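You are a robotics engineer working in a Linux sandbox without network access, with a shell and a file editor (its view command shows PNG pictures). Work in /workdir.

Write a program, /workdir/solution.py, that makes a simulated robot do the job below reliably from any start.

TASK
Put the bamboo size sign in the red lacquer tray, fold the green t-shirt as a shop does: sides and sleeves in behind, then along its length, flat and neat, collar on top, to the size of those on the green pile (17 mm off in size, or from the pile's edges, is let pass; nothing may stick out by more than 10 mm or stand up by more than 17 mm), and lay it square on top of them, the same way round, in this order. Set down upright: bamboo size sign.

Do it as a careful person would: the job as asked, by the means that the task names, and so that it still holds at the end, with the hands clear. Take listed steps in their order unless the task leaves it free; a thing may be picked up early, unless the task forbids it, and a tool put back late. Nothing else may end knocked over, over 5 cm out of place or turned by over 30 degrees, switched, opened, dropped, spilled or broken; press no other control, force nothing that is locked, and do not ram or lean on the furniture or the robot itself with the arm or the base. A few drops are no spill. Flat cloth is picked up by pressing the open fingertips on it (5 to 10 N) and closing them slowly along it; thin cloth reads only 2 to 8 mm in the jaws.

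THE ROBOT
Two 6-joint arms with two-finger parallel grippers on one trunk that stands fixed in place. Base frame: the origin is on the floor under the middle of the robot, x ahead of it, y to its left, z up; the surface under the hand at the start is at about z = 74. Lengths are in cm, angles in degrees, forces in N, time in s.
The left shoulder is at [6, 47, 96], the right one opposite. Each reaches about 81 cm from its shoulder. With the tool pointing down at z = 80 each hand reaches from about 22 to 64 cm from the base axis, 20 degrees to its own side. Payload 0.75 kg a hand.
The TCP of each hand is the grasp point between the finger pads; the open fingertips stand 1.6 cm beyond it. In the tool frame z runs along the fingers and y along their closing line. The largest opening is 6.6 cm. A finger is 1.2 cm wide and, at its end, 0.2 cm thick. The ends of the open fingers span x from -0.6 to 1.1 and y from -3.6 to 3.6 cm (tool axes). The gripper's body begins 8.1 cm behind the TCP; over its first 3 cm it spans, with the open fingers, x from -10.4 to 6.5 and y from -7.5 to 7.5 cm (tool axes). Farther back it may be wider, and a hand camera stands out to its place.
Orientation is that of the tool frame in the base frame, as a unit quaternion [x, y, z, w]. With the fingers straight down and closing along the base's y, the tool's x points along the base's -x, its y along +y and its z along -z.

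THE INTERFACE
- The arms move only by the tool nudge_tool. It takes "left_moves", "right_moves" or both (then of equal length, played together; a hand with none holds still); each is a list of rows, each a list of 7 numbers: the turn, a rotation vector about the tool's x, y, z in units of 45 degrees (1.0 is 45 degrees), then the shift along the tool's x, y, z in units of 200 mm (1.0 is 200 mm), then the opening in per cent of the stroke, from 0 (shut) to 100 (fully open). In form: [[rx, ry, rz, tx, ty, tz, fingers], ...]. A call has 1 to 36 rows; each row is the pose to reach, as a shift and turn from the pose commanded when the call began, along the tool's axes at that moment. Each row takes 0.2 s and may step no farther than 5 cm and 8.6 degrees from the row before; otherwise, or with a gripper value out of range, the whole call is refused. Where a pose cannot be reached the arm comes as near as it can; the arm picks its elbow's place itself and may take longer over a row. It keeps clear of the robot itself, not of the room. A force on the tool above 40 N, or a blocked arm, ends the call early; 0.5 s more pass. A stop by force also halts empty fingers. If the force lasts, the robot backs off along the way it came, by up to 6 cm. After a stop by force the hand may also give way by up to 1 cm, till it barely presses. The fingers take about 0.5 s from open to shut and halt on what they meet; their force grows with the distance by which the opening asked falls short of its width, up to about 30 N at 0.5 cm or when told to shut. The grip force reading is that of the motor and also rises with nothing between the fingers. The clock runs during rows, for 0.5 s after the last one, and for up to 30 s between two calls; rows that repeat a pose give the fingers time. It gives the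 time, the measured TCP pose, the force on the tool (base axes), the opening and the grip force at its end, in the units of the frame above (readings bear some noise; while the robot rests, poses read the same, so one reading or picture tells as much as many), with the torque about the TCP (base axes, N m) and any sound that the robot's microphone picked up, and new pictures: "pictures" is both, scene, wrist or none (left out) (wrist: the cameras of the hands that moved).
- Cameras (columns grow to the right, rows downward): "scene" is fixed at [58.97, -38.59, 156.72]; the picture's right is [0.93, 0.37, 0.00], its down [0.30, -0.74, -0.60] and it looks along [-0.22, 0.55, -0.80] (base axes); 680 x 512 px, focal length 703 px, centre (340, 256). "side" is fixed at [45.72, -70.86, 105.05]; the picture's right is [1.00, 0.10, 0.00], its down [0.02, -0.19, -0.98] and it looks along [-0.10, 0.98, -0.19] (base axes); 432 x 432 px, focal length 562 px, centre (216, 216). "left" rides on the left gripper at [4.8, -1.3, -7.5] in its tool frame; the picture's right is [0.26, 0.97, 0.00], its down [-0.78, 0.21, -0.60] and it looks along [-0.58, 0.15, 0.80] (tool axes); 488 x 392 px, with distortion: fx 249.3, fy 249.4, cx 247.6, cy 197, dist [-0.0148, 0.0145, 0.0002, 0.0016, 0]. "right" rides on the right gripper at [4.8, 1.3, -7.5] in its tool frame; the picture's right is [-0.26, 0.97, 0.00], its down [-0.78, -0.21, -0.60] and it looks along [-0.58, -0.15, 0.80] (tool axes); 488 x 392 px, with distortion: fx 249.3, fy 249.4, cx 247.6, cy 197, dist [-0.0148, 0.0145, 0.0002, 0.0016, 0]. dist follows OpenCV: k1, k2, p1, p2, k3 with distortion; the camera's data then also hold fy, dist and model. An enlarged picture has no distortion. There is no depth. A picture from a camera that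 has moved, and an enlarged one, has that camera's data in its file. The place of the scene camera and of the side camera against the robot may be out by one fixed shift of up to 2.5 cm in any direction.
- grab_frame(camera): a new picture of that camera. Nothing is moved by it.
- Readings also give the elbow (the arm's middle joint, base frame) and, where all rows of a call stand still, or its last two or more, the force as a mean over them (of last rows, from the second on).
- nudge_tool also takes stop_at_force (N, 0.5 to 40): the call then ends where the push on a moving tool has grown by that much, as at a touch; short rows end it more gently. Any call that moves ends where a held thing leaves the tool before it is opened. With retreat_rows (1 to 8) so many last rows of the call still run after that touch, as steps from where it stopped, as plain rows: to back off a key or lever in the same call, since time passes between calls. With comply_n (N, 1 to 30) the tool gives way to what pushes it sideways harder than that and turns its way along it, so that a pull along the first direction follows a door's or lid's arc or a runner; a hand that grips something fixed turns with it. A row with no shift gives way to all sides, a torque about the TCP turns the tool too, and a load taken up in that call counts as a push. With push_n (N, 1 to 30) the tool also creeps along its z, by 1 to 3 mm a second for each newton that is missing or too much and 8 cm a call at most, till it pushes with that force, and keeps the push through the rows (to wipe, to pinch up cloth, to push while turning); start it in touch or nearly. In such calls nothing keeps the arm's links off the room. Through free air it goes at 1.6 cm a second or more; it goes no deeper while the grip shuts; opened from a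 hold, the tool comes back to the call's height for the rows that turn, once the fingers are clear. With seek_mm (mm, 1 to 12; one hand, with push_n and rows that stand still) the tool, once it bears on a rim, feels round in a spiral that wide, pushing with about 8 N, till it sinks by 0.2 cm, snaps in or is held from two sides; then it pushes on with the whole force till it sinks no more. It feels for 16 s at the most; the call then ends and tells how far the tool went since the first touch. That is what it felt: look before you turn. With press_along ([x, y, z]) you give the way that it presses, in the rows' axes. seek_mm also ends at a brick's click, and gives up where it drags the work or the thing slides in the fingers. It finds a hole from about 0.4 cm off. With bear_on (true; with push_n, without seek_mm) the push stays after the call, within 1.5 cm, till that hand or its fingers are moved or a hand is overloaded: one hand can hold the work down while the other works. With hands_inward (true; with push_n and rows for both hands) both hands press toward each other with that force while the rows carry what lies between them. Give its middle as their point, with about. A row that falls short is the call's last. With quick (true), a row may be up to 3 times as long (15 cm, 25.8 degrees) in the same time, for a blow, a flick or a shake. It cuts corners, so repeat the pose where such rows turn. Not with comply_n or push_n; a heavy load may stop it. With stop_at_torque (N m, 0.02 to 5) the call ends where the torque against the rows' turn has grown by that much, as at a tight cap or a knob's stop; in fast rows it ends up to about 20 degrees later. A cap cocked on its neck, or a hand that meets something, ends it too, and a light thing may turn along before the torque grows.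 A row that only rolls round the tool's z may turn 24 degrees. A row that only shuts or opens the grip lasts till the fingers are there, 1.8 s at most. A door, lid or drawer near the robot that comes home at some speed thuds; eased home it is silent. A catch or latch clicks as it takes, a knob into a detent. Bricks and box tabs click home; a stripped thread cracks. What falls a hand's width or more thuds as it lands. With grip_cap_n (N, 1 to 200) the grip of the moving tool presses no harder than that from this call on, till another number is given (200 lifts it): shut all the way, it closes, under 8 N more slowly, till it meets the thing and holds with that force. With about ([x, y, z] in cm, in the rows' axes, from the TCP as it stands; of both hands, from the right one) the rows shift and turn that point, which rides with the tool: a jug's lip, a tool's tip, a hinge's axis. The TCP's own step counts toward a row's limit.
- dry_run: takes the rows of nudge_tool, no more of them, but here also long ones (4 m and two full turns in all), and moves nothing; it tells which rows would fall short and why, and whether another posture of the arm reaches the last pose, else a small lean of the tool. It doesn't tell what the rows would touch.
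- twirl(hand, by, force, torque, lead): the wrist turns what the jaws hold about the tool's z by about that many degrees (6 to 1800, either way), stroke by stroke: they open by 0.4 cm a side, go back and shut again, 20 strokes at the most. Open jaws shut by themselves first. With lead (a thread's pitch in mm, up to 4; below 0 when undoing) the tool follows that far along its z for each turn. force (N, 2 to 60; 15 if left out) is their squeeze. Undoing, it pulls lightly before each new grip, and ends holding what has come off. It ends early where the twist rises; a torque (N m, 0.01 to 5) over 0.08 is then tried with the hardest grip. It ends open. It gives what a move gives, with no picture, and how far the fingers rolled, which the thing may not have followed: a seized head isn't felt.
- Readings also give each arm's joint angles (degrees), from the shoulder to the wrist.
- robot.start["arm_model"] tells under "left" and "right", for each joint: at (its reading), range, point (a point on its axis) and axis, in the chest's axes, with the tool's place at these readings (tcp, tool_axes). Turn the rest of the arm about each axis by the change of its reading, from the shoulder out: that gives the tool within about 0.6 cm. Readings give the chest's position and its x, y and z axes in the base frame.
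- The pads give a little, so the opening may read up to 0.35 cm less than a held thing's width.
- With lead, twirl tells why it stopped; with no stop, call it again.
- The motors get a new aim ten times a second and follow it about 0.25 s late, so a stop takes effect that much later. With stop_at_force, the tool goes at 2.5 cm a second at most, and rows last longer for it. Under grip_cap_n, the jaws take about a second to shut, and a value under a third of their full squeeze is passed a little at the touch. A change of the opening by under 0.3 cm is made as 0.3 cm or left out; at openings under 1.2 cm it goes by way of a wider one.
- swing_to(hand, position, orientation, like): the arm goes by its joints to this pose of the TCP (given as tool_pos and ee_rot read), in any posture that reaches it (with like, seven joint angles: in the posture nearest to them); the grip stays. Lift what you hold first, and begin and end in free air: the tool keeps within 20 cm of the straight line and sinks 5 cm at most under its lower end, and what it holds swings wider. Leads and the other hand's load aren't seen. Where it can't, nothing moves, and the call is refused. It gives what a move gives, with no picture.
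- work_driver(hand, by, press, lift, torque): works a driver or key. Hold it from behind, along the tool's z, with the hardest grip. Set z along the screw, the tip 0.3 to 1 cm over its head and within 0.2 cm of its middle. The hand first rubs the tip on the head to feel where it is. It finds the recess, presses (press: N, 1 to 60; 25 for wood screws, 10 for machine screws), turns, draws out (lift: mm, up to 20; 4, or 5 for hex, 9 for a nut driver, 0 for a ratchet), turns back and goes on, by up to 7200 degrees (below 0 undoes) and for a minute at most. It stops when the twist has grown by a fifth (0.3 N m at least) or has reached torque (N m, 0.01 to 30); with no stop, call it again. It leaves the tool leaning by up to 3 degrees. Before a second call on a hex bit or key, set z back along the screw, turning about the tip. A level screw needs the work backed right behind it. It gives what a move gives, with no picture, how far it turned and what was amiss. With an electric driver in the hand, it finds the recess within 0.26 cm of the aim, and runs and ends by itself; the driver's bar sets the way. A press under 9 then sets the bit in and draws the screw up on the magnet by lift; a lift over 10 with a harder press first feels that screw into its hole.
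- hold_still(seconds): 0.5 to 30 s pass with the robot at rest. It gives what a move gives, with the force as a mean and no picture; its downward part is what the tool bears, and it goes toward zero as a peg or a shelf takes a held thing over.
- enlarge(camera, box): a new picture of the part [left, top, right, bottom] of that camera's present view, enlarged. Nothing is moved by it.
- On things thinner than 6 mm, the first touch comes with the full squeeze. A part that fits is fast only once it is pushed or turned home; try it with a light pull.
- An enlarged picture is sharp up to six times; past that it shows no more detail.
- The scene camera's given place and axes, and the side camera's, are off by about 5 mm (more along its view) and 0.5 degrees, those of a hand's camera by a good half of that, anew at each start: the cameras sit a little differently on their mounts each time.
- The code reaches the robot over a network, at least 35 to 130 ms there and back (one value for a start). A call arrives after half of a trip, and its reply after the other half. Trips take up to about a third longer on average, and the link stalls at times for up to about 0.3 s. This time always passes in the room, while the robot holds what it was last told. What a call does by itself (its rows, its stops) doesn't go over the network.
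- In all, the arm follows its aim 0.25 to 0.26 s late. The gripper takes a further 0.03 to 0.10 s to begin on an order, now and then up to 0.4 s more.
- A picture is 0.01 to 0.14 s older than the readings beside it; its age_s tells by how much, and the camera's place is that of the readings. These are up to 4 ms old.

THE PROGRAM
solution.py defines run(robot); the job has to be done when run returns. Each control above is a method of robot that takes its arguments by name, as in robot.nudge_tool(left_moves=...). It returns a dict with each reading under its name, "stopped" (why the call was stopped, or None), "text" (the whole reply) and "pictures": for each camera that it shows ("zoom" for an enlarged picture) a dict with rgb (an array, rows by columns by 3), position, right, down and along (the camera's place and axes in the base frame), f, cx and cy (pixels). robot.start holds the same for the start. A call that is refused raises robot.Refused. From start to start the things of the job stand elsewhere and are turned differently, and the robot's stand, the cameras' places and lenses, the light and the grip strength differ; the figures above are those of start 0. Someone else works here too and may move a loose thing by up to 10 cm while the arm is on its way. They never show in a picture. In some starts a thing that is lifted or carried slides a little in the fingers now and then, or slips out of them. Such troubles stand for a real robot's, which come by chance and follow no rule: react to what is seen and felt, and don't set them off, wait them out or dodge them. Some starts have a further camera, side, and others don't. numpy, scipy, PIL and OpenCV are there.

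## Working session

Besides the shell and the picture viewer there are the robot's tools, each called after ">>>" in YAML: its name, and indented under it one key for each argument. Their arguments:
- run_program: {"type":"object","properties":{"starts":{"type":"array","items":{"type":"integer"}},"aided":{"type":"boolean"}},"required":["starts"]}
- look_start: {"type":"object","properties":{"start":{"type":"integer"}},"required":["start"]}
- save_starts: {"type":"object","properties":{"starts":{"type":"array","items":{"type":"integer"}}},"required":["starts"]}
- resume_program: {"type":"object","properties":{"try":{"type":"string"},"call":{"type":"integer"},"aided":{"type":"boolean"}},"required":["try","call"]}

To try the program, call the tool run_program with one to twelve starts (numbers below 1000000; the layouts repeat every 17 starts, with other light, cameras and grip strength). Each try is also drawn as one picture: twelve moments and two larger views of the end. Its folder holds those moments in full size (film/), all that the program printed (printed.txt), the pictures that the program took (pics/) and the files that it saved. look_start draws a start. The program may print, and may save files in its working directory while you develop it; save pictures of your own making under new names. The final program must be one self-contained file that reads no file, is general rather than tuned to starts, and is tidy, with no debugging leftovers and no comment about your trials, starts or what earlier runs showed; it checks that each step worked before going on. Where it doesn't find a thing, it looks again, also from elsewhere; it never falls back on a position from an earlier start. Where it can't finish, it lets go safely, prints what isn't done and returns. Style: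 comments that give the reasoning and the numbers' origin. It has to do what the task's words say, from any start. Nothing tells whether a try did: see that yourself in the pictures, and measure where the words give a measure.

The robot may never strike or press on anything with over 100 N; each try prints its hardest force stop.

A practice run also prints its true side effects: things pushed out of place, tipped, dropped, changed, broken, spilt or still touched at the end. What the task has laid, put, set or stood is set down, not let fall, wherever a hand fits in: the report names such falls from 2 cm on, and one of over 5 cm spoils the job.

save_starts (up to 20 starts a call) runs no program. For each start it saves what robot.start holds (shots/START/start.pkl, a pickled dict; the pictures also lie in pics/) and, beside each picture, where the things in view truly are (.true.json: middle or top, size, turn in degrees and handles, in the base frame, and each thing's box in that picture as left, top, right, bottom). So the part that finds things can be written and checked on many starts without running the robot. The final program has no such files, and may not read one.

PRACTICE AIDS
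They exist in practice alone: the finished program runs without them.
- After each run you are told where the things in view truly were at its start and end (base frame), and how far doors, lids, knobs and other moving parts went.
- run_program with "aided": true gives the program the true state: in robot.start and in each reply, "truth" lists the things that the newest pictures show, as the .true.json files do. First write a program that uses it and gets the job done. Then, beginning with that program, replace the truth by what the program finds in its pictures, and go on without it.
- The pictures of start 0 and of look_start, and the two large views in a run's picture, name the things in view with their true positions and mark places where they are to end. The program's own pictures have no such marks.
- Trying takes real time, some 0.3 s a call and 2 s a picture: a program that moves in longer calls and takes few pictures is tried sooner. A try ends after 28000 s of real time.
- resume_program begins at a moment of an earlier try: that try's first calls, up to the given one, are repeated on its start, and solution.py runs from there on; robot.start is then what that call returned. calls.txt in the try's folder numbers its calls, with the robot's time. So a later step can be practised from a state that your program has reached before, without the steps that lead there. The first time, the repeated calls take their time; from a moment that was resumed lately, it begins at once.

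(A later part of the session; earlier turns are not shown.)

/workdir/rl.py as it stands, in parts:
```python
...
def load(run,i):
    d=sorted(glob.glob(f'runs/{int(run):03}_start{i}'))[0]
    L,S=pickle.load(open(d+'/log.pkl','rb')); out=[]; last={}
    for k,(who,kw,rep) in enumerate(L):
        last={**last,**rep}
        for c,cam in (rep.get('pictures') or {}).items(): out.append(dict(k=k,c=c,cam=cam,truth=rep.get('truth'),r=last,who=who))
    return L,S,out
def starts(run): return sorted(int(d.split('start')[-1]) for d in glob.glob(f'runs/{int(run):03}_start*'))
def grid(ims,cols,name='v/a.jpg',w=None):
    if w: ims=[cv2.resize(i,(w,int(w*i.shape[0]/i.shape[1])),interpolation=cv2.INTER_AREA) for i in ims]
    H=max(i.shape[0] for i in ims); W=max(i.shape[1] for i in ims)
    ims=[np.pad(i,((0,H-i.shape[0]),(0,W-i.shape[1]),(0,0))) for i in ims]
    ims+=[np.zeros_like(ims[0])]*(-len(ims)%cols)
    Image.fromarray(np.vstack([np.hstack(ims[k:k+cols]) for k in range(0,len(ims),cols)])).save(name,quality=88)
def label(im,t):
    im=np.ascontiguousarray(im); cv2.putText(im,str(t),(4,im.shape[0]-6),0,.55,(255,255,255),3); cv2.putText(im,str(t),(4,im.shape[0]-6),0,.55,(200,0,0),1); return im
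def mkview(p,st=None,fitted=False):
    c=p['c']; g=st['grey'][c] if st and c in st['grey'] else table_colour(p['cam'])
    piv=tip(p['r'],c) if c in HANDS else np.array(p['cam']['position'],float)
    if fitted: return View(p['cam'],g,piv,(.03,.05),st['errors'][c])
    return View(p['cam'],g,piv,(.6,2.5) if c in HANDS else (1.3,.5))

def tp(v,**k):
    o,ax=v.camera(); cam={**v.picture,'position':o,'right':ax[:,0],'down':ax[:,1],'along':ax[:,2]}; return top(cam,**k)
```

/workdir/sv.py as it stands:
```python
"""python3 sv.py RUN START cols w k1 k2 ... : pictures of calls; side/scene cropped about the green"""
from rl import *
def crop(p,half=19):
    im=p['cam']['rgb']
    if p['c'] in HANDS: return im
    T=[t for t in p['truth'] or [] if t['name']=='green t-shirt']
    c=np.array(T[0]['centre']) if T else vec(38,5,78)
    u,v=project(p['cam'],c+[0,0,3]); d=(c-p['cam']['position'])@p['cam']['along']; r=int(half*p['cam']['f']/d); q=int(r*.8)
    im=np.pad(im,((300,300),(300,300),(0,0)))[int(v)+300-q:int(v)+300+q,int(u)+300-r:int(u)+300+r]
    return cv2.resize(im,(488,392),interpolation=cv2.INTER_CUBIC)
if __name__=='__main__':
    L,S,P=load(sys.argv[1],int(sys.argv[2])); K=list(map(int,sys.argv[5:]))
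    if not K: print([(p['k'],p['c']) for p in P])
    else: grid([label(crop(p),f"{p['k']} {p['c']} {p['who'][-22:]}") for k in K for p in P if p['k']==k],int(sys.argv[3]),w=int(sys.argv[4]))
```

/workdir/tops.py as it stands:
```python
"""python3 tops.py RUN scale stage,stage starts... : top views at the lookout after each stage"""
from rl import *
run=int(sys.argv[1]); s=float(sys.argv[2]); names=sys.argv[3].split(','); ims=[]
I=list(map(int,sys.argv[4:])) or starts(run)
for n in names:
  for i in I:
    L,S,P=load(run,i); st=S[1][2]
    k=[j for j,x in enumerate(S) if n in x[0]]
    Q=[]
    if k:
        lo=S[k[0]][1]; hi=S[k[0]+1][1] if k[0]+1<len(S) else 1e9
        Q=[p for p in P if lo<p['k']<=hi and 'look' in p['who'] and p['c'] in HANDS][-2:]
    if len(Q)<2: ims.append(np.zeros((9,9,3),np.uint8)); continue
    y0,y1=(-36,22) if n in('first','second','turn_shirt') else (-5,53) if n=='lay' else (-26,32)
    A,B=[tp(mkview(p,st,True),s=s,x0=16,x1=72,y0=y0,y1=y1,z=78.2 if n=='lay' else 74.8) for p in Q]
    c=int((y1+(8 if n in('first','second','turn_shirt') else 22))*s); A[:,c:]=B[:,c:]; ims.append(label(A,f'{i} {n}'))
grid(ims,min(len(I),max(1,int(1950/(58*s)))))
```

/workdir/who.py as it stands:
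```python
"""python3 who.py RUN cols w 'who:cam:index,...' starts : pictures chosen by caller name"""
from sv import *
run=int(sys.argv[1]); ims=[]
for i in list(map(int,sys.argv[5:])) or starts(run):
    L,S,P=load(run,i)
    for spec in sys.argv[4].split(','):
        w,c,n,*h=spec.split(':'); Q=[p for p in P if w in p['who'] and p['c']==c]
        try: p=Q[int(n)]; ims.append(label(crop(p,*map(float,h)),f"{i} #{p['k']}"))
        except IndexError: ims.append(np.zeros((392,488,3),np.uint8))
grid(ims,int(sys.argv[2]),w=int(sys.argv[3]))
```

```bash
cd /workdir; cat > t12.py <<'E'
from rl import *
run=int(sys.argv[1]); N=sys.argv[2:]
for i in starts(run):
    L,S,P=load(run,i); o=f'{i:2}'
    for n in N:
        k=([s[1] for s in S if n in s[0]]+[1e9])[0]
        Q=[t for p in P if p['k']<=k for t in p['truth'] or [] if t['name']=='green t-shirt']
        if not Q: continue
        t=Q[-1]; c=np.array(t['own_corners']); nk=np.array(t['neck'])
        o+=f" | hem {(c[0,:2]-nk[:2]).round(1)} {(c[1,:2]-nk[:2]).round(1)} neck {nk[:2].round(1)} top {t['top_z']:.1f}"
    print(o)
E
python3 t12.py 015 lay_on pat return; sed -i "s/(-5,53) if n=='lay'/(-8,50) if n in('lay','pat','return')/; s/z=78.2 if n=='lay'/z=78.2 if n in('lay','pat','return')/" tops.py; python3 tops.py 015 5.5 half,lay; mv v/a.jpg v/b.jpg; python3 who.py 015 6 325 'lay_on_pile.clamp.snap:left:-1,attempt.lay_on_pile.snap:side:0,attempt.lay_on_pile.snap:side:1,attempt.lay_on_pile.snap:side:2,attempt.lay_on_pile.snap:side:3,attempt.lay_on_pile.snap:side:4' 0 6 18 29 39 68
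```

```text
 0 | hem [0.7 0.7] [ 0.  -4.6] neck [31.3 -2.7] top 78.9 | hem [-0.2  6.8] [-3.1 -7.9] neck [44.  21.1] top 82.2 | hem [-0.1  6.8] [-3.1 -7.9] neck [43.9 21.1] top 82.2
 5 | hem [3.  3.4] [ 2.5 -3.5] neck [30.9 -4.1] top 78.8 | hem [2.5 3.8] [ 2.9 -3.3] neck [28.  -4.5] top 78.6 | hem [2.5 3.8] [ 2.9 -3.3] neck [28.  -4.5] top 78.6
 6 | hem [2.7 1.5] [ 2.7 -3. ] neck [30.7 -3.7] top 77.8 | hem [-5.5  5.1] [-3.3 -7.9] neck [45.4 24. ] top 81.9 | hem [-5.5  5.1] [-3.3 -7.9] neck [45.4 24. ] top 81.8
18 | hem [-0.7  5.1] [ 1.8 -7.2] neck [33.2  0. ] top 78.6 | hem [-1.6  9.1] [ -3.7 -10.3] neck [43.5 23.4] top 81.6 | hem [-1.6  8.9] [ -3.7 -10.5] neck [43.5 23.6] top 81.6
19 | hem [4.4 3.3] [ 3.9 -2.5] neck [30.1 -3.8] top 78.6 | hem [-8.  10.4] [-1.9 -8.5] neck [47.  22.8] top 81.7 | hem [-8.1 10.4] [-2.  -8.5] neck [47.1 22.8] top 81.4
29 | hem [2.5 2. ] [ 1.8 -3.1] neck [30.3 -4.6] top 79.2 | hem [-4.9  7.3] [-4.1 -4.8] neck [48.6 22. ] top 82.4 | hem [-4.8  7.4] [-4.1 -4.7] neck [48.5 21.9] top 82.0
39 | hem [-0.9  7. ] [ 1.1 -5.2] neck [31.8 -0.3] top 78.3 | hem [-2.  11.5] [-3.6 -6.8] neck [43.4 19.9] top 81.7 | hem [-2.  11.5] [-3.6 -6.8] neck [43.4 19.9] top 81.6
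44 | hem [3.5 0. ] [ 6.7 -3.9] neck [29.6 -2.4] top 78.3 | hem [-0.4  3.2] [-10.5   2.3] neck [55.2 11. ] top 81.8 | hem [-0.4  3.2] [-10.5   2.3] neck [55.2 11. ] top 81.8
50 | hem [0.3 9. ] [ 0.5 -3.6] neck [31.9 -2.8] top 78.0 | hem [-0.9 15.6] [-5.8 -1.2] neck [47.7 14.5] top 82.0 | hem [-0.9 15.5] [-5.8 -1.2] neck [47.7 14.5] top 82.0
51 | hem [1.5 2.1] [ 1.3 -3.4] neck [30.7 -3.3] top 77.9 | hem [1.3 2.4] [ 1.7 -3.2] neck [29.9 -4.7] top 77.8 | hem [1.3 2.4] [ 1.7 -3.2] neck [29.9 -4.7] top 77.8
56 | hem [3.9 3.3] [ 2.9 -2.3] neck [30.  -4.7] top 79.6 | hem [-8.2 14.8] [-7.2 -5.3] neck [45.  16.6] top 81.9 | hem [-8.2 14.8] [-7.2 -5.3] neck [45.  16.6] top 81.3
68 | hem [2.4 1.9] [ 1.8 -3.5] neck [30.3 -3.9] top 78.5 | hem [-5. 10.] [-2.6 -6.9] neck [44.3 22.4] top 82.1 | hem [-5.1 10. ] [-2.6 -7. ] neck [44.3 22.5] top 81.8
```

View /workdir/v/b.jpg

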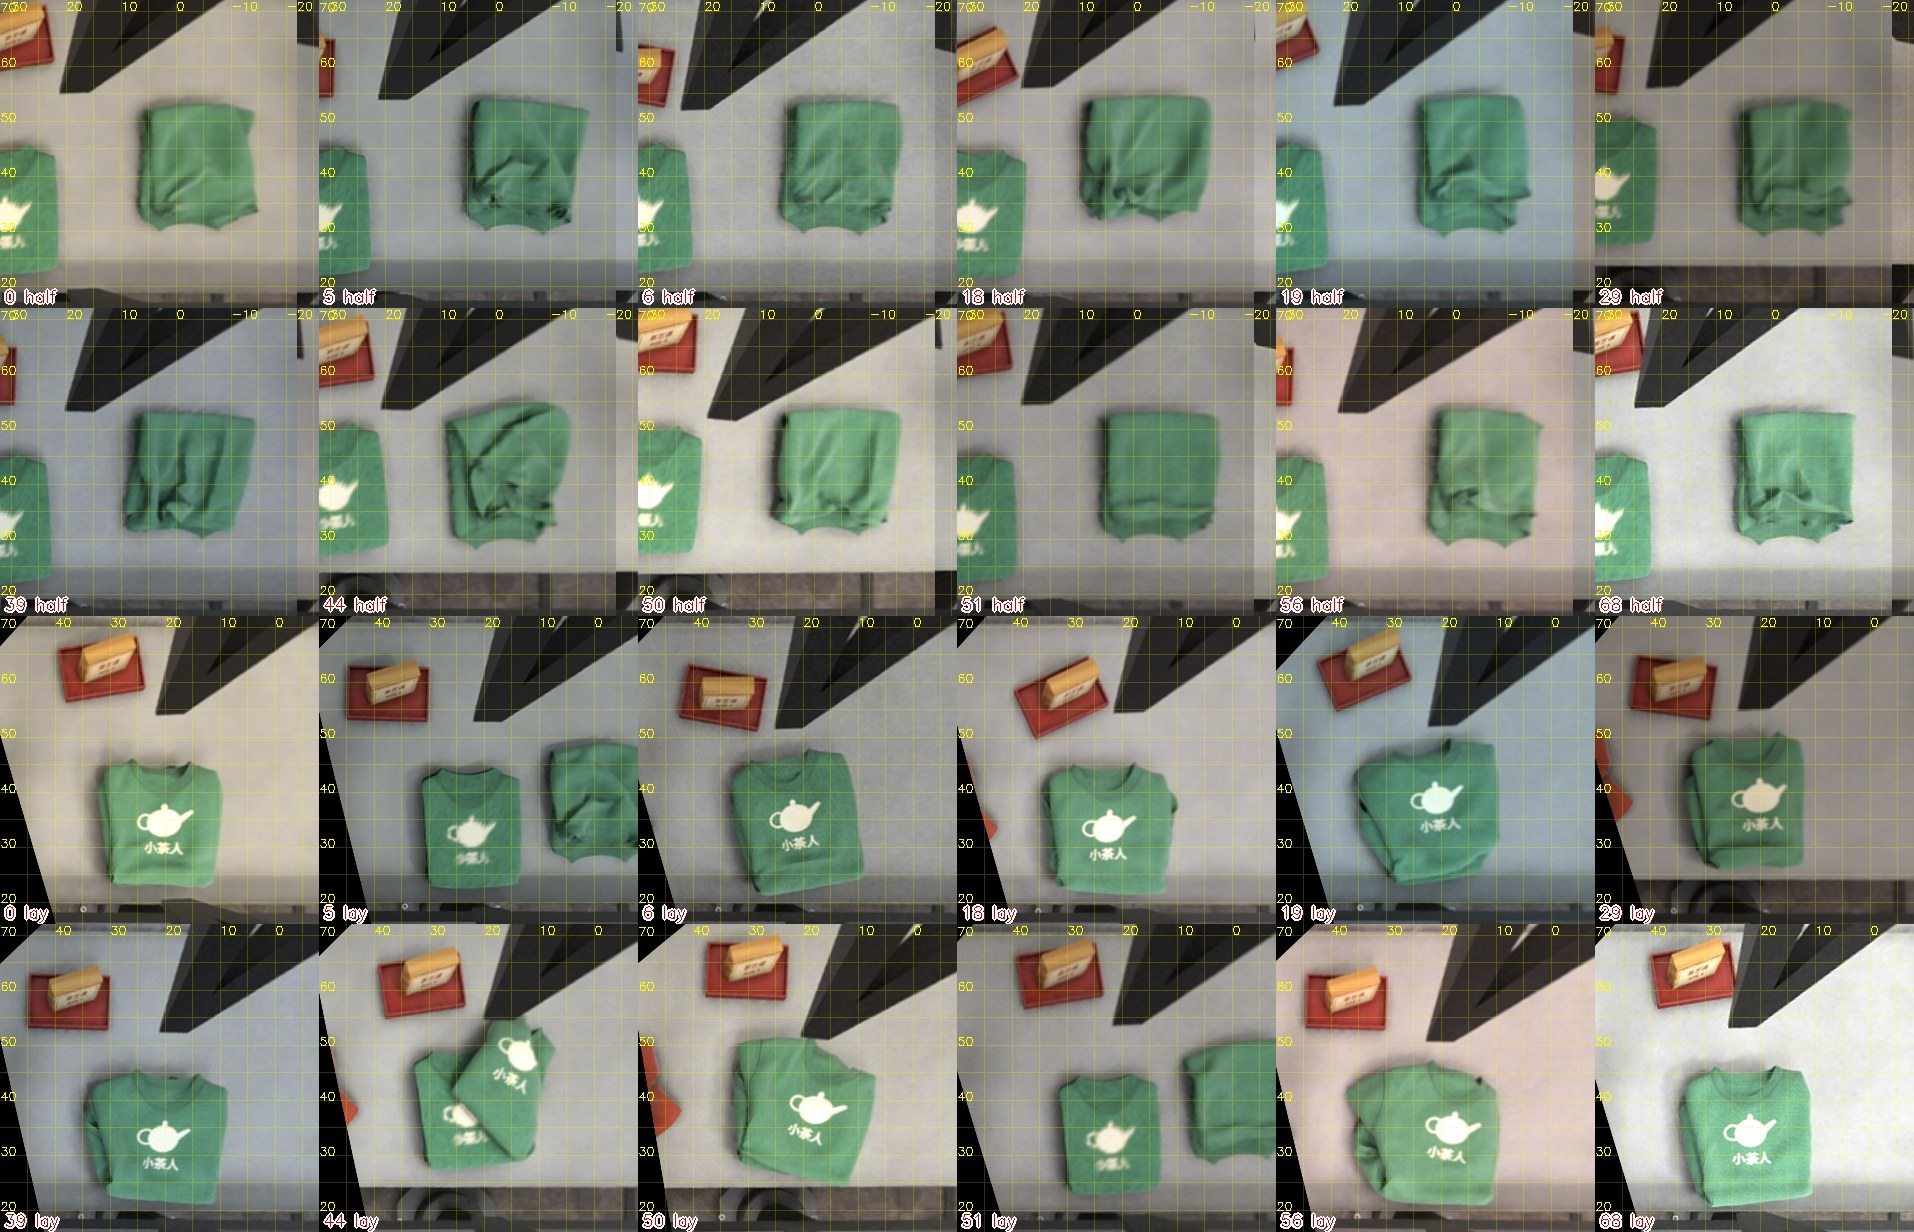

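View /workdir/v/a.jpg

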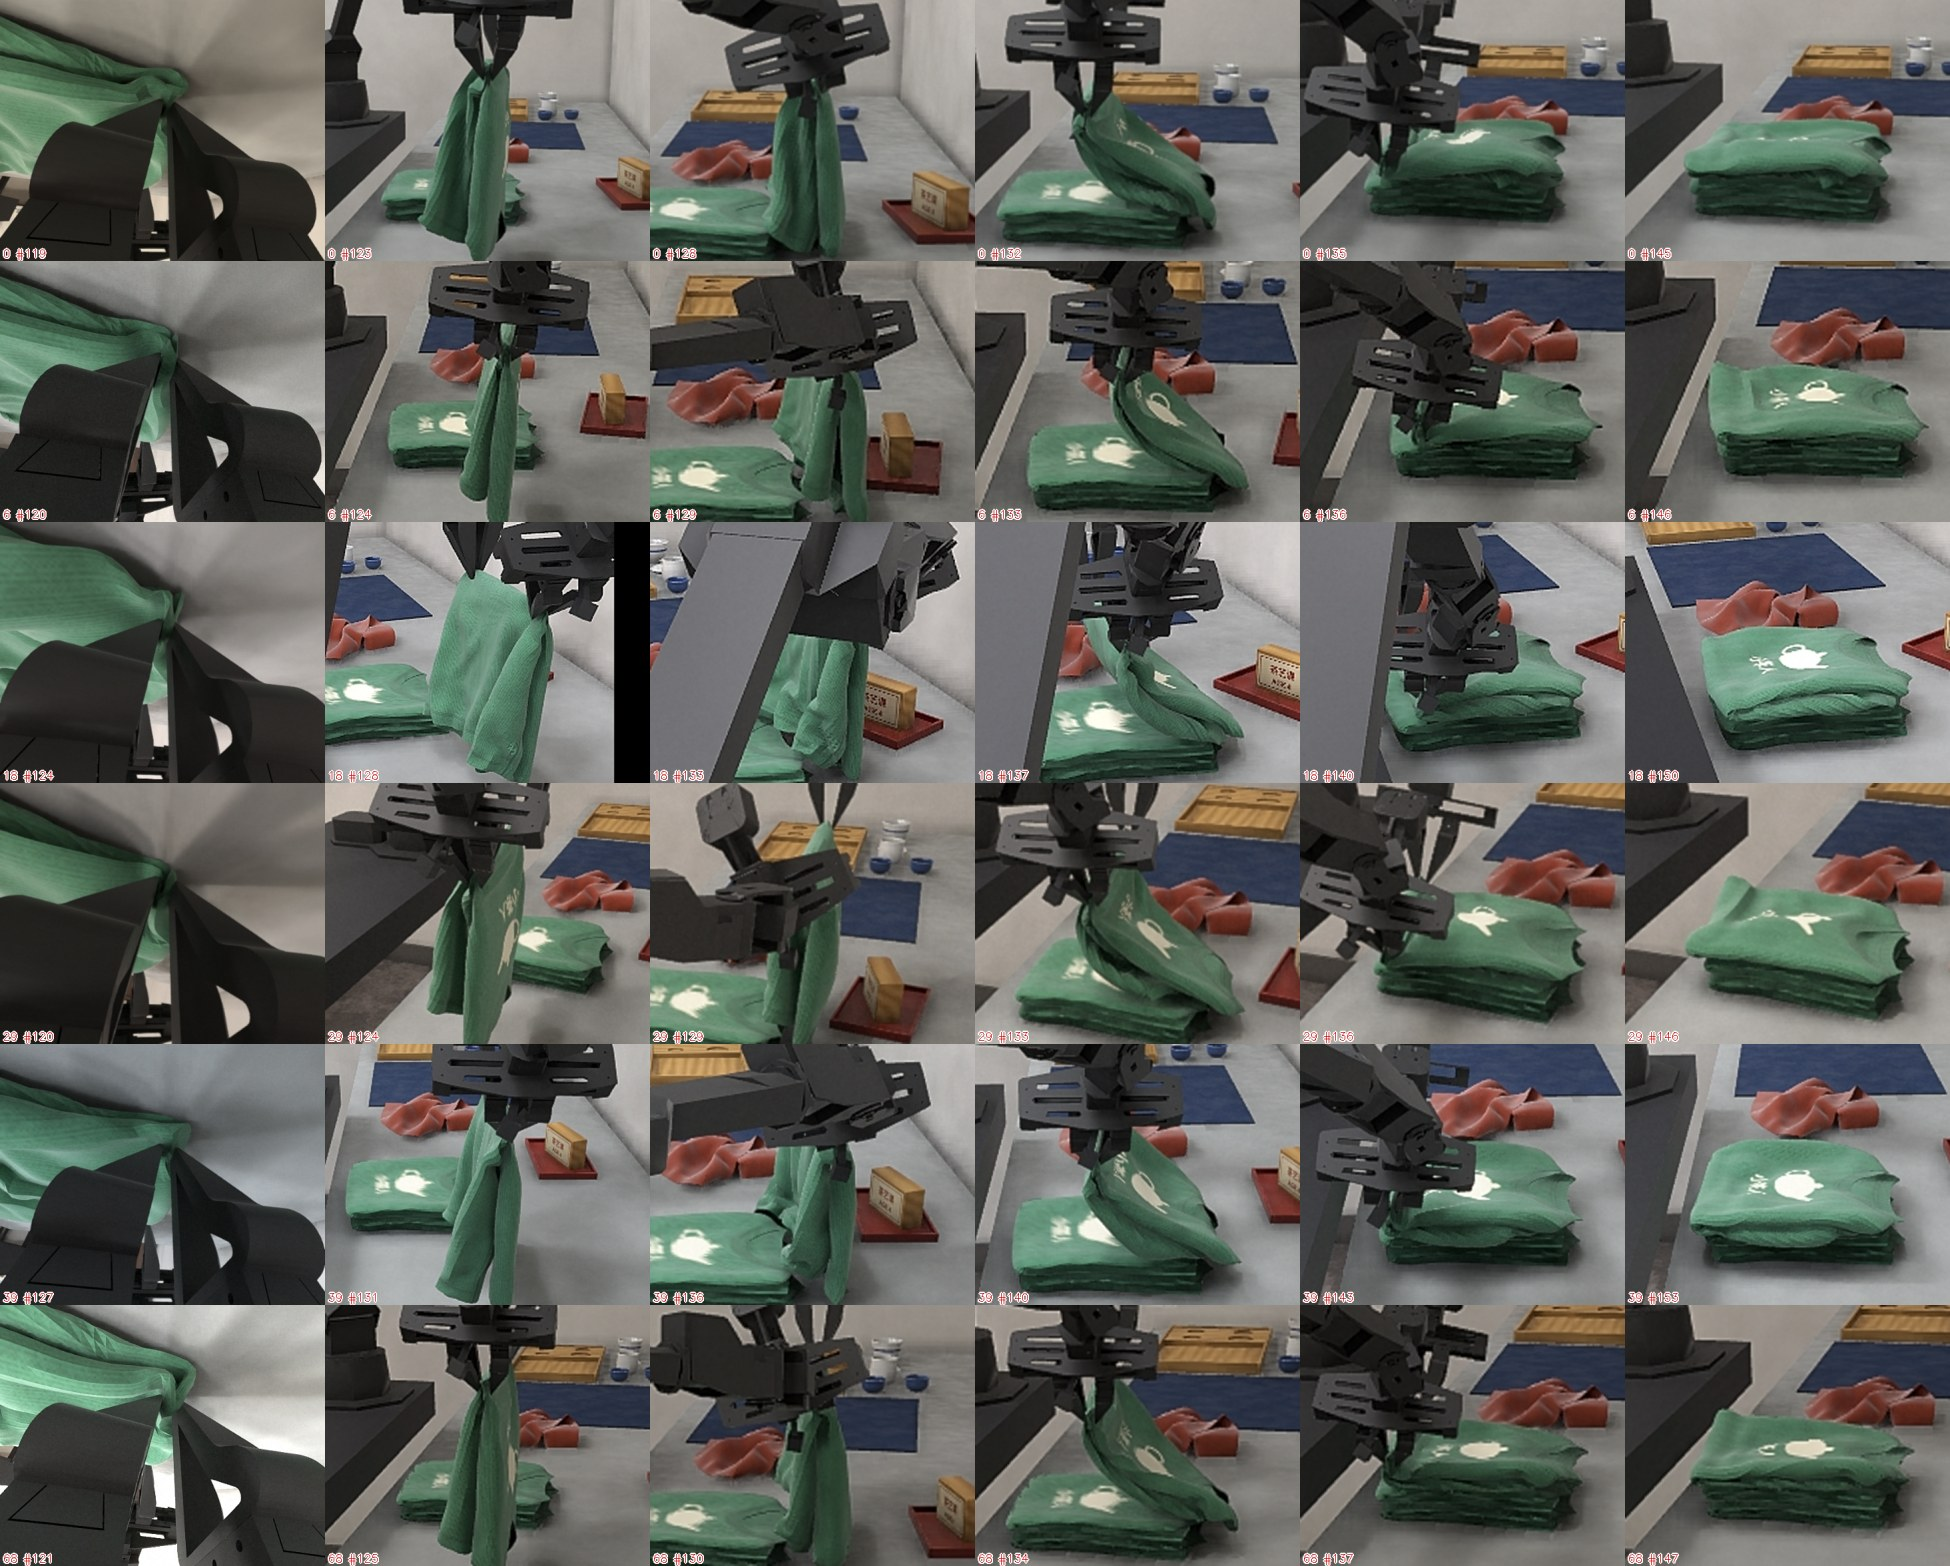

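```bash
cd /workdir; for i in 0 5 6 18 19 29 39 44 50 51 56 68; do echo "$i: "$(awk '/== fetch_pile/,0' runs/015_start$i/log.txt | grep -E "# packet|# pile" | cut -c1-110); awk '/== lay_on_pile/,/== pat/' runs/015_start$i/log.txt | grep -E "press.shift|clamp.shut|lay_on_pile.carry" | head -3 | sed 's/ g=[0-9]*//g; s/,//g' | cut -d'|' -f2- | tr '\n' ' '; echo; done; python3 who.py 015 8 244 'lay_on_pile.clamp.snap:left:0,lay_on_pile.clamp.snap:right:0,lay_on_pile.clamp.snap:left:1,lay_on_pile.clamp.snap:right:1,attempt.lay_on_pile.snap:left:0,attempt.lay_on_pile.snap:right:0,attempt.lay_on_pile.snap:scene:0,attempt.lay_on_pile.snap:scene:1' 0 5 6 19 29 50 51 56 68
```

```text
0:  # packet [42.03, -3.1, 179.92] [21.08, 18.31] [9.35, 8.78] [9.38, 9.12] [10.54, 10.63] # pile [0.87, 0.58, 1.0] [33.82, 22.06, 2.95] [35.02, 21.6, 2.27]
 l [52.1 3.6 75.0] F=[-5 5 7] w=5.22 | r [52.4 -9.8 75.1] F=[-8 -5 6] w=5.16  l [50.1 3.5 75.0] F=[8 -5 6] w=0.43 | r [50.8 -9.4 75.1] F=[9 2 8] w=0.58  l [42.0 3.9 97.9] F=[0 -1 -4] w=0.38 | r [41.4 -10.9 98.6] F=[0 1 -4] w=0.58 
5:  # packet [42.23, -4.52, 174.99] [21.57, 19.08] [9.69, 9.14] [9.84, 9.49] [10.79, 10.56] # pile [0.8, 0.41, 0.91] [33.46, 22.04, 0.73] [34.76, 21.46, 1.26]
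 l [53.6 1.2 75.6] F=[-10 9 8] w=4.4 | r [51.7 -11.6 75.0] F=[-7 -4 6] w=4.4  l [51.7 1.5 75.2] F=[8 -6 4] w=0.0 | r [50.7 -11.0 75.0] F=[8 0 7] w=0.78  l [53.9 1.1 74.9] F=[-11 10 6] w=4.37 | r [52.1 -11.8 74.4] F=[-7 -4 5] w=4.37 
6:  # packet [42.05, -4.24, 177.8] [21.96, 18.71] [9.81, 8.88] [9.44, 9.28] [10.73, 11.22] # pile [0.87, 0.54, 0.99] [34.37, 21.5, 5.32] [35.71, 21.16, 5.39]
 l [52.1 2.3 75.1] F=[-9 8 6] w=6.02 | r [51.2 -11.0 74.7] F=[-6 -4 4] w=5.91  l [49.7 2.4 74.9] F=[9 -4 7] w=0.74 | r [49.2 -10.2 74.8] F=[7 1 6] w=0.86  l [40.6 3.5 99.1] F=[-2 0 -4] w=0.72 | r [40.2 -11.4 98.7] F=[0 1 -4] w=0.78 
18:  # packet [43.63, -0.26, 179.18] [20.59, 19.13] [9.67, 9.49] [9.34, 9.76] [9.96, 10.49] # pile [0.87, 0.36, 0.92] [33.08, 22.24, -2.32] [34.44, 21.62, -2.8]
 l [52.8 6.2 74.9] F=[-8 6 6] w=5.24 | r [52.6 -6.7 74.9] F=[-7 -6 5] w=5.24  l [51.0 6.1 74.8] F=[10 -5 6] w=0.43 | r [51.1 -6.1 74.8] F=[8 2 6] w=0.74  l [42.3 7.2 97.7] F=[0 0 -4] w=0.43 | r [41.7 -7.2 97.6] F=[0 1 -5] w=0.71 
19:  # packet [42.24, -2.69, 179.57] [23.23, 17.66] [9.09, 8.53] [8.94, 8.75] [11.43, 11.77] # pile [0.92, 0.58, 0.96] [34.52, 21.87, 8.1] [35.97, 21.67, 7.46]
 l [53.0 2.8 74.7] F=[-10 8 6] w=5.24 | r [53.6 -8.0 74.8] F=[-6 -6 6] w=5.22  l [51.1 2.5 74.8] F=[9 -5 6] w=0.8 | r [51.6 -7.7 74.8] F=[9 3 5] w=0.18  l [42.7 3.2 100.2] F=[0 1 -3] w=0.27 | r [43.0 -9.2 100.6] F=[0 1 -3] w=0.17 
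29:  # packet [41.6, -3.51, 181.36] [22.17, 18.04] [9.3, 8.89] [9.06, 8.84] [10.91, 11.24] # pile [0.9, 0.45, 0.98] [38.87, 22.9, 2.12] [40.4, 22.42, 1.37]
 l [51.3 3.5 74.4] F=[-6 5 5] w=5.19 | r [52.8 -10.4 75.5] F=[-10 -6 7] w=5.17  l [49.5 3.2 74.5] F=[9 -5 7] w=0.78 | r [50.9 -10.1 75.6] F=[9 2 7] w=0.87  l [40.6 4.3 99.4] F=[-1 0 -4] w=0.74 | r [41.8 -11.2 99.7] F=[-1 0 -4] w=0.76 
39:  # packet [42.41, -1.03, 176.46] [20.35, 19.54] [9.91, 9.49] [9.91, 9.78] [10.06, 10.32] # pile [0.85, 0.42, 0.9] [33.33, 22.15, 1.19] [34.66, 21.65, 0.9]
 l [52.6 4.9 75.2] F=[-10 8 7] w=4.41 | r [51.9 -8.1 75.0] F=[-8 -5 6] w=4.45  l [51.2 5.2 75.1] F=[10 -6 7] w=0.66 | r [50.7 -7.6 75.0] F=[9 1 8] w=0.66  l [42.1 6.1 98.4] F=[0 1 -4] w=0.23 | r [40.9 -8.1 98.3] F=[0 0 -4] w=0.47 
44:  # packet [41.77, -1.11, 183.09] [23.49, 18.1] [10.01, 7.74] [9.68, 8.78] [10.68, 13.0] # pile [0.91, 0.54, 0.9] [38.62, 22.72, 5.71] [40.18, 22.33, 5.16]
 l [51.4 6.4 74.7] F=[-9 7 8] w=5.26 | r [54.4 -7.6 76.0] F=[-9 -5 10] w=5.21  l [49.3 6.1 74.6] F=[9 -4 6] w=0.84 | r [52.7 -8.0 75.7] F=[9 3 5] w=0.25  l [47.9 7.7 78.1] F=[-8 6 2] w=0.0 | r [49.0 -9.1 78.5] F=[-7 -4 2] w=0.25 
50:  # packet [42.75, -2.89, 181.15] [20.76, 19.81] [9.87, 9.61] [10.51, 9.62] [10.49, 10.41] # pile [0.87, 0.41, 0.84] [37.48, 21.71, -9.72] [38.87, 20.96, -9.77]
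 l [52.8 4.3 75.3] F=[-8 6 8] w=5.2 | r [51.8 -8.9 74.9] F=[-8 -6 4] w=5.2  l [51.0 4.5 75.1] F=[10 -4 8] w=0.21 | r [50.1 -8.4 74.8] F=[8 1 5] w=0.88  l [41.0 4.6 98.1] F=[2 -1 -4] w=0.21 | r [41.1 -10.6 98.3] F=[1 2 -5] w=0.49 
51:  # packet [41.74, -3.63, 180.2] [21.56, 18.35] [9.12, 9.26] [9.18, 9.14] [10.89, 10.69] # pile [0.85, 0.44, 0.94] [33.8, 21.73, 3.12] [35.03, 21.26, 2.67]
 l [51.6 4.5 75.1] F=[-2 2 3] w=5.17 | r [51.7 -11.8 75.7] F=[-8 -4 4] w=5.2  l [49.5 4.4 74.7] F=[9 -5 2] w=0.21 | r [49.1 -11.9 74.6] F=[9 3 -2] w=0.0  l [51.4 4.6 75.7] F=[-6 6 0] w=5.2 | r [51.4 -11.4 77.1] F=[-8 -4 3] w=5.23 
56:  # packet [41.78, -5.44, 176.85] [22.33, 18.23] [9.15, 8.71] [9.41, 9.19] [11.4, 10.49] # pile [0.85, 0.57, 0.97] [33.45, 22.35, 1.91] [34.79, 21.87, 1.43]
 l [53.4 0.8 75.5] F=[-10 8 8] w=5.18 | r [51.3 -12.3 74.6] F=[-6 -4 5] w=5.22  l [51.5 1.0 75.2] F=[10 -6 6] w=0.18 | r [49.8 -11.7 74.6] F=[7 0 7] w=0.78  l [41.8 2.3 100.4] F=[-4 5 -4] w=0.18 | r [40.9 -13.5 99.8] F=[1 0 -4] w=0.41 
68:  # packet [41.56, -3.16, 180.72] [21.98, 18.64] [9.42, 9.25] [9.62, 8.98] [11.1, 10.88] # pile [0.86, 0.61, 0.86] [33.72, 22.6, 3.9] [35.04, 22.18, 2.33]
 l [51.7 2.5 74.9] F=[-5 6 7] w=5.21 | r [52.1 -8.4 75.2] F=[-9 -6 8] w=5.21  l [49.8 2.3 75.0] F=[10 -5 6] w=0.8 | r [50.4 -8.0 75.3] F=[9 2 6] w=0.88  l [40.7 3.3 99.0] F=[0 -1 -4] w=0.66 | r [41.3 -10.1 99.3] F=[0 1 -4] w=0.8 
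```

View /workdir/v/a.jpg

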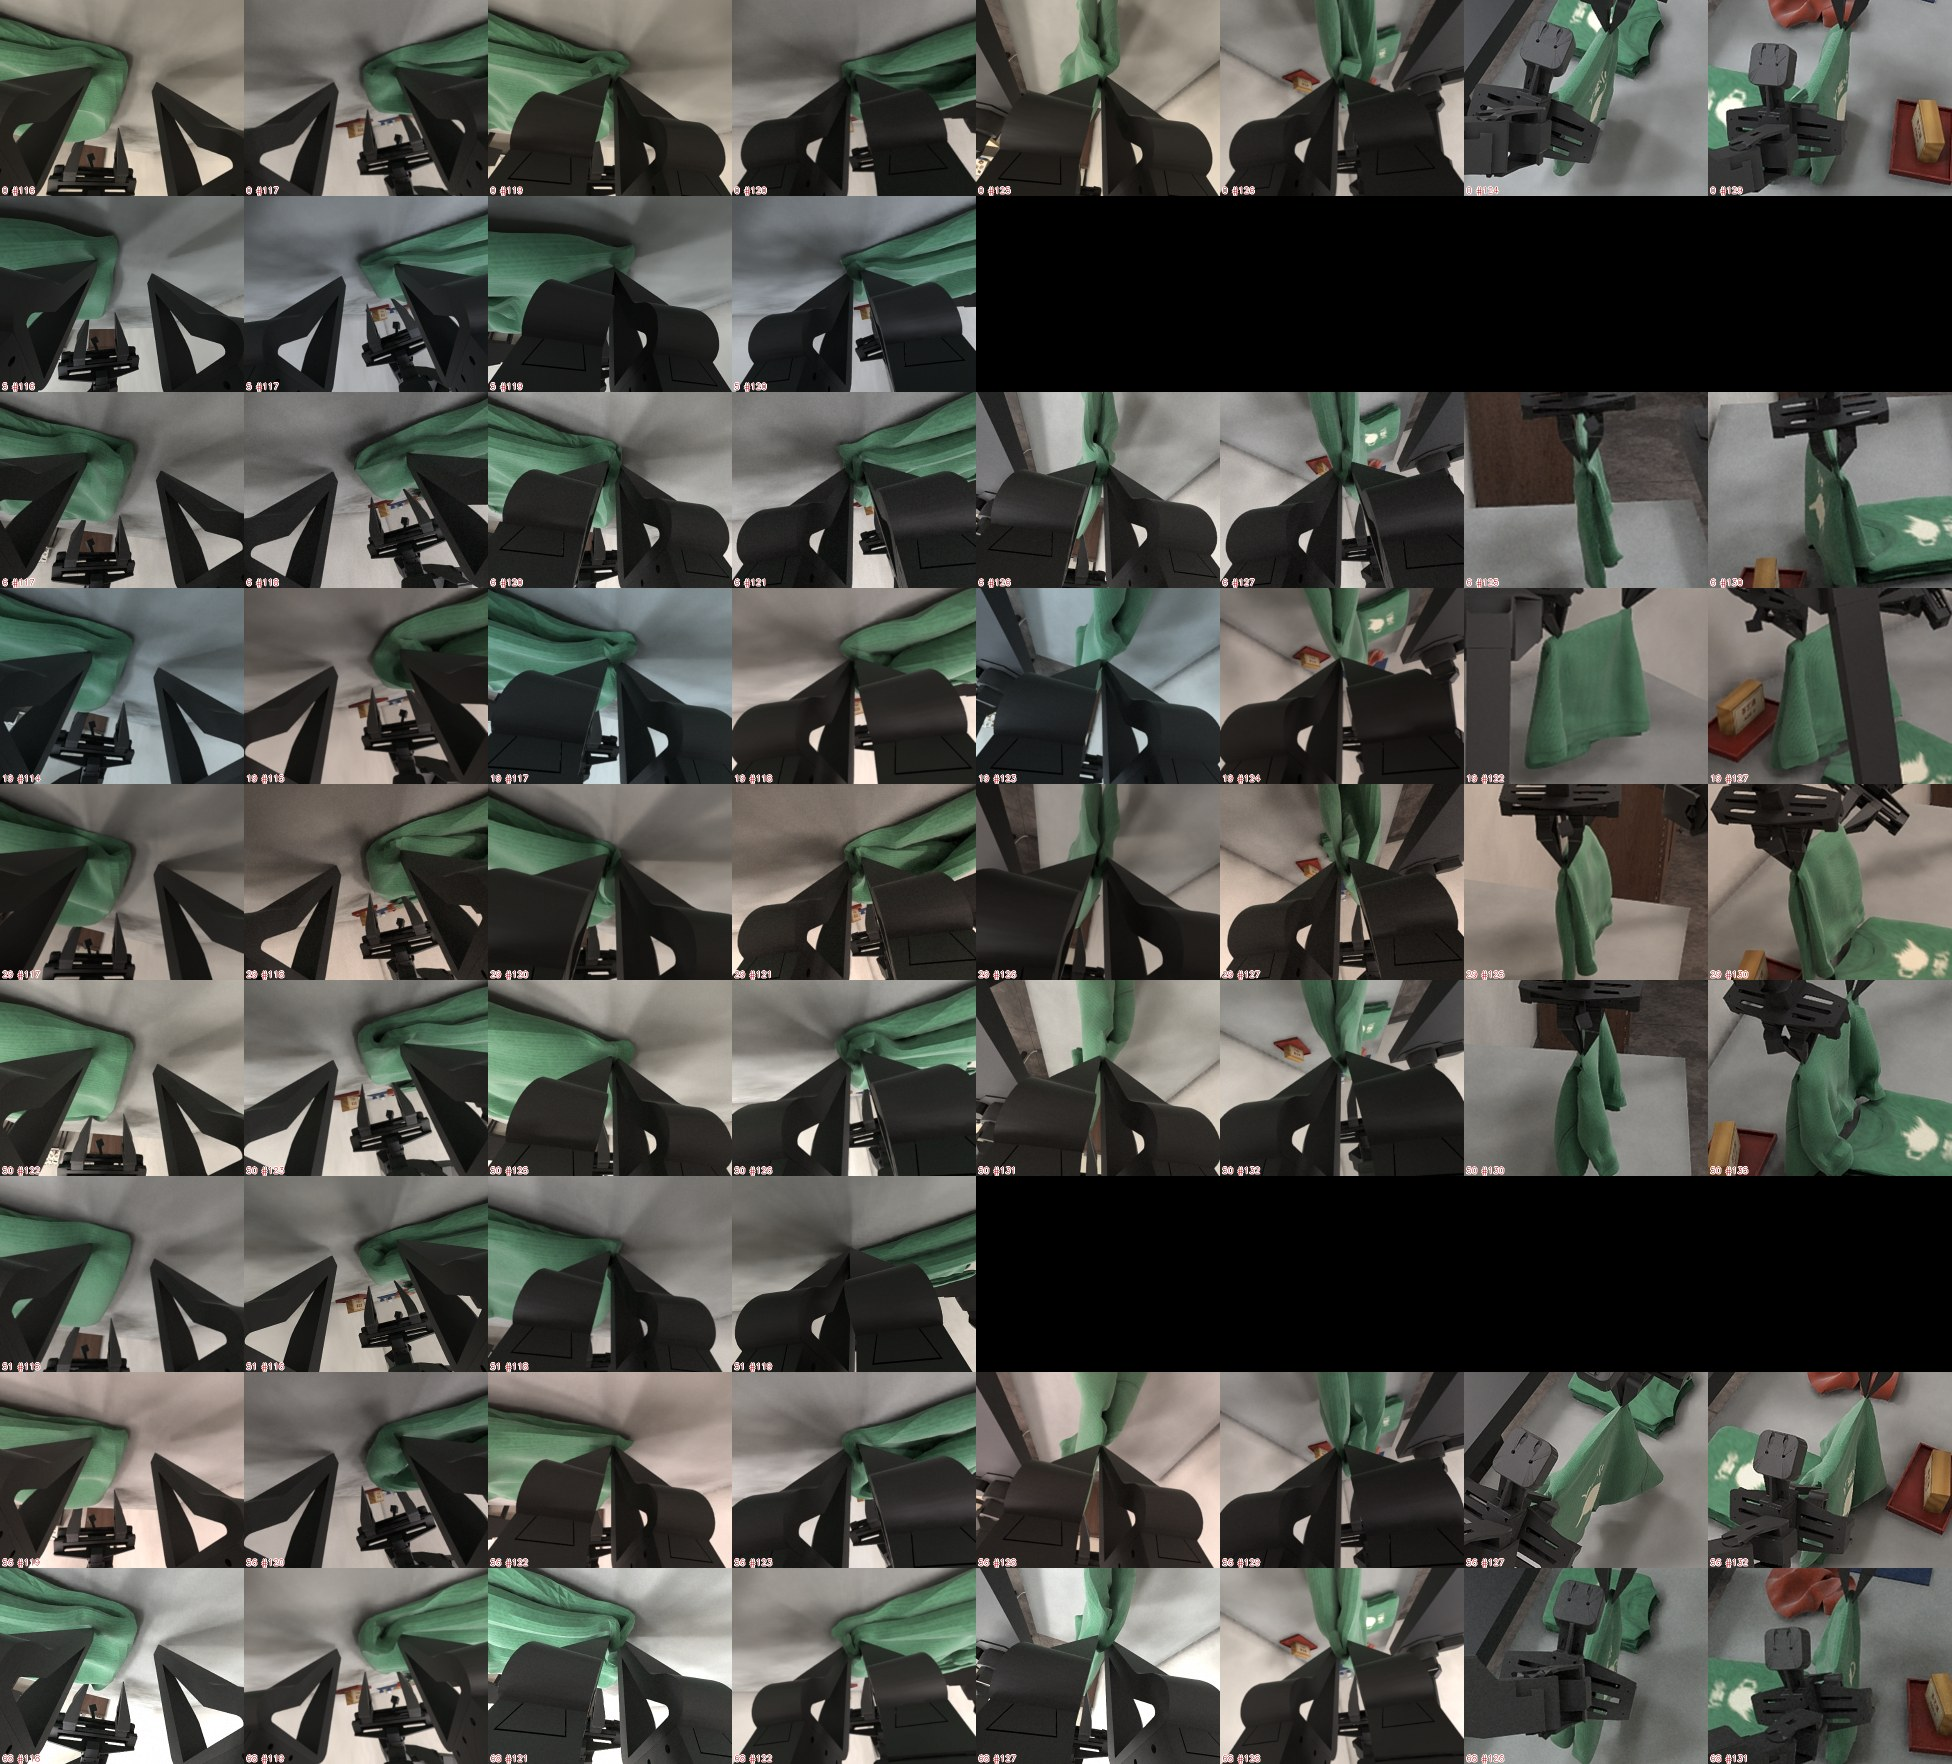

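```bash
cd /workdir && python3 - <<'E'
from sv import *
L,S,P=load(15,6)
print([t for t in P[-2]['truth'] if 'green' in t['name']])
ims=[]
for i in (0,6,29,68):
    L,S,P=load(15,i); st=S[1][2]
    Q=[p for p in P if p['c']=='left' and 'look' in p['who']][-1]
    ims.append(label(tp(mkview(Q,st,True),s=11.5,x0=18,x1=52,y0=11,y1=53,z=79.5),i))
    ims.append([p for p in P if p['c']=='left' and 'hand_error' in p['who']][-1]['cam']['rgb'])
    ims.append(crop([p for p in P if p['c']=='scene'][-1],17)); ims.append(crop([p for p in P if p['c']=='side'][-1],16))
grid(ims,4,w=470)
E
```

```text
[{'name': 'green t-shirt', 'centre': [31.5, 32.6, 79.2], 'corners': [[40.3, 44.3, 77.4], [20.0, 39.4, 80.5], [24.0, 21.0, 79.6], [45.1, 25.5, 78.7]], 'top_z': 81.7, 'own_corners': [[37.8, 40.6, 79.0], [41.1, 27.8, 78.8], [35.4, 36.4, 78.8], [37.3, 29.5, 79.8]], 'lies_open': 0.32, 'neck': [43.8, 36.0, 78.3]}, {'name': 'folded green t-shirt', 'centre': [32.9, 32.5, 77.1], 'size': [18.9, 22.9, 2.1], 'yaw': -80.0, 'tilt': 0, 'foot_top_z': [76.1, 78.2]}, {'name': 'folded green t-shirt', 'centre': [34.2, 33.1, 75.0], 'size': [18.9, 22.9, 2.1], 'yaw': -81.0, 'tilt': 0, 'foot_top_z': [73.8, 76.2]}]
```

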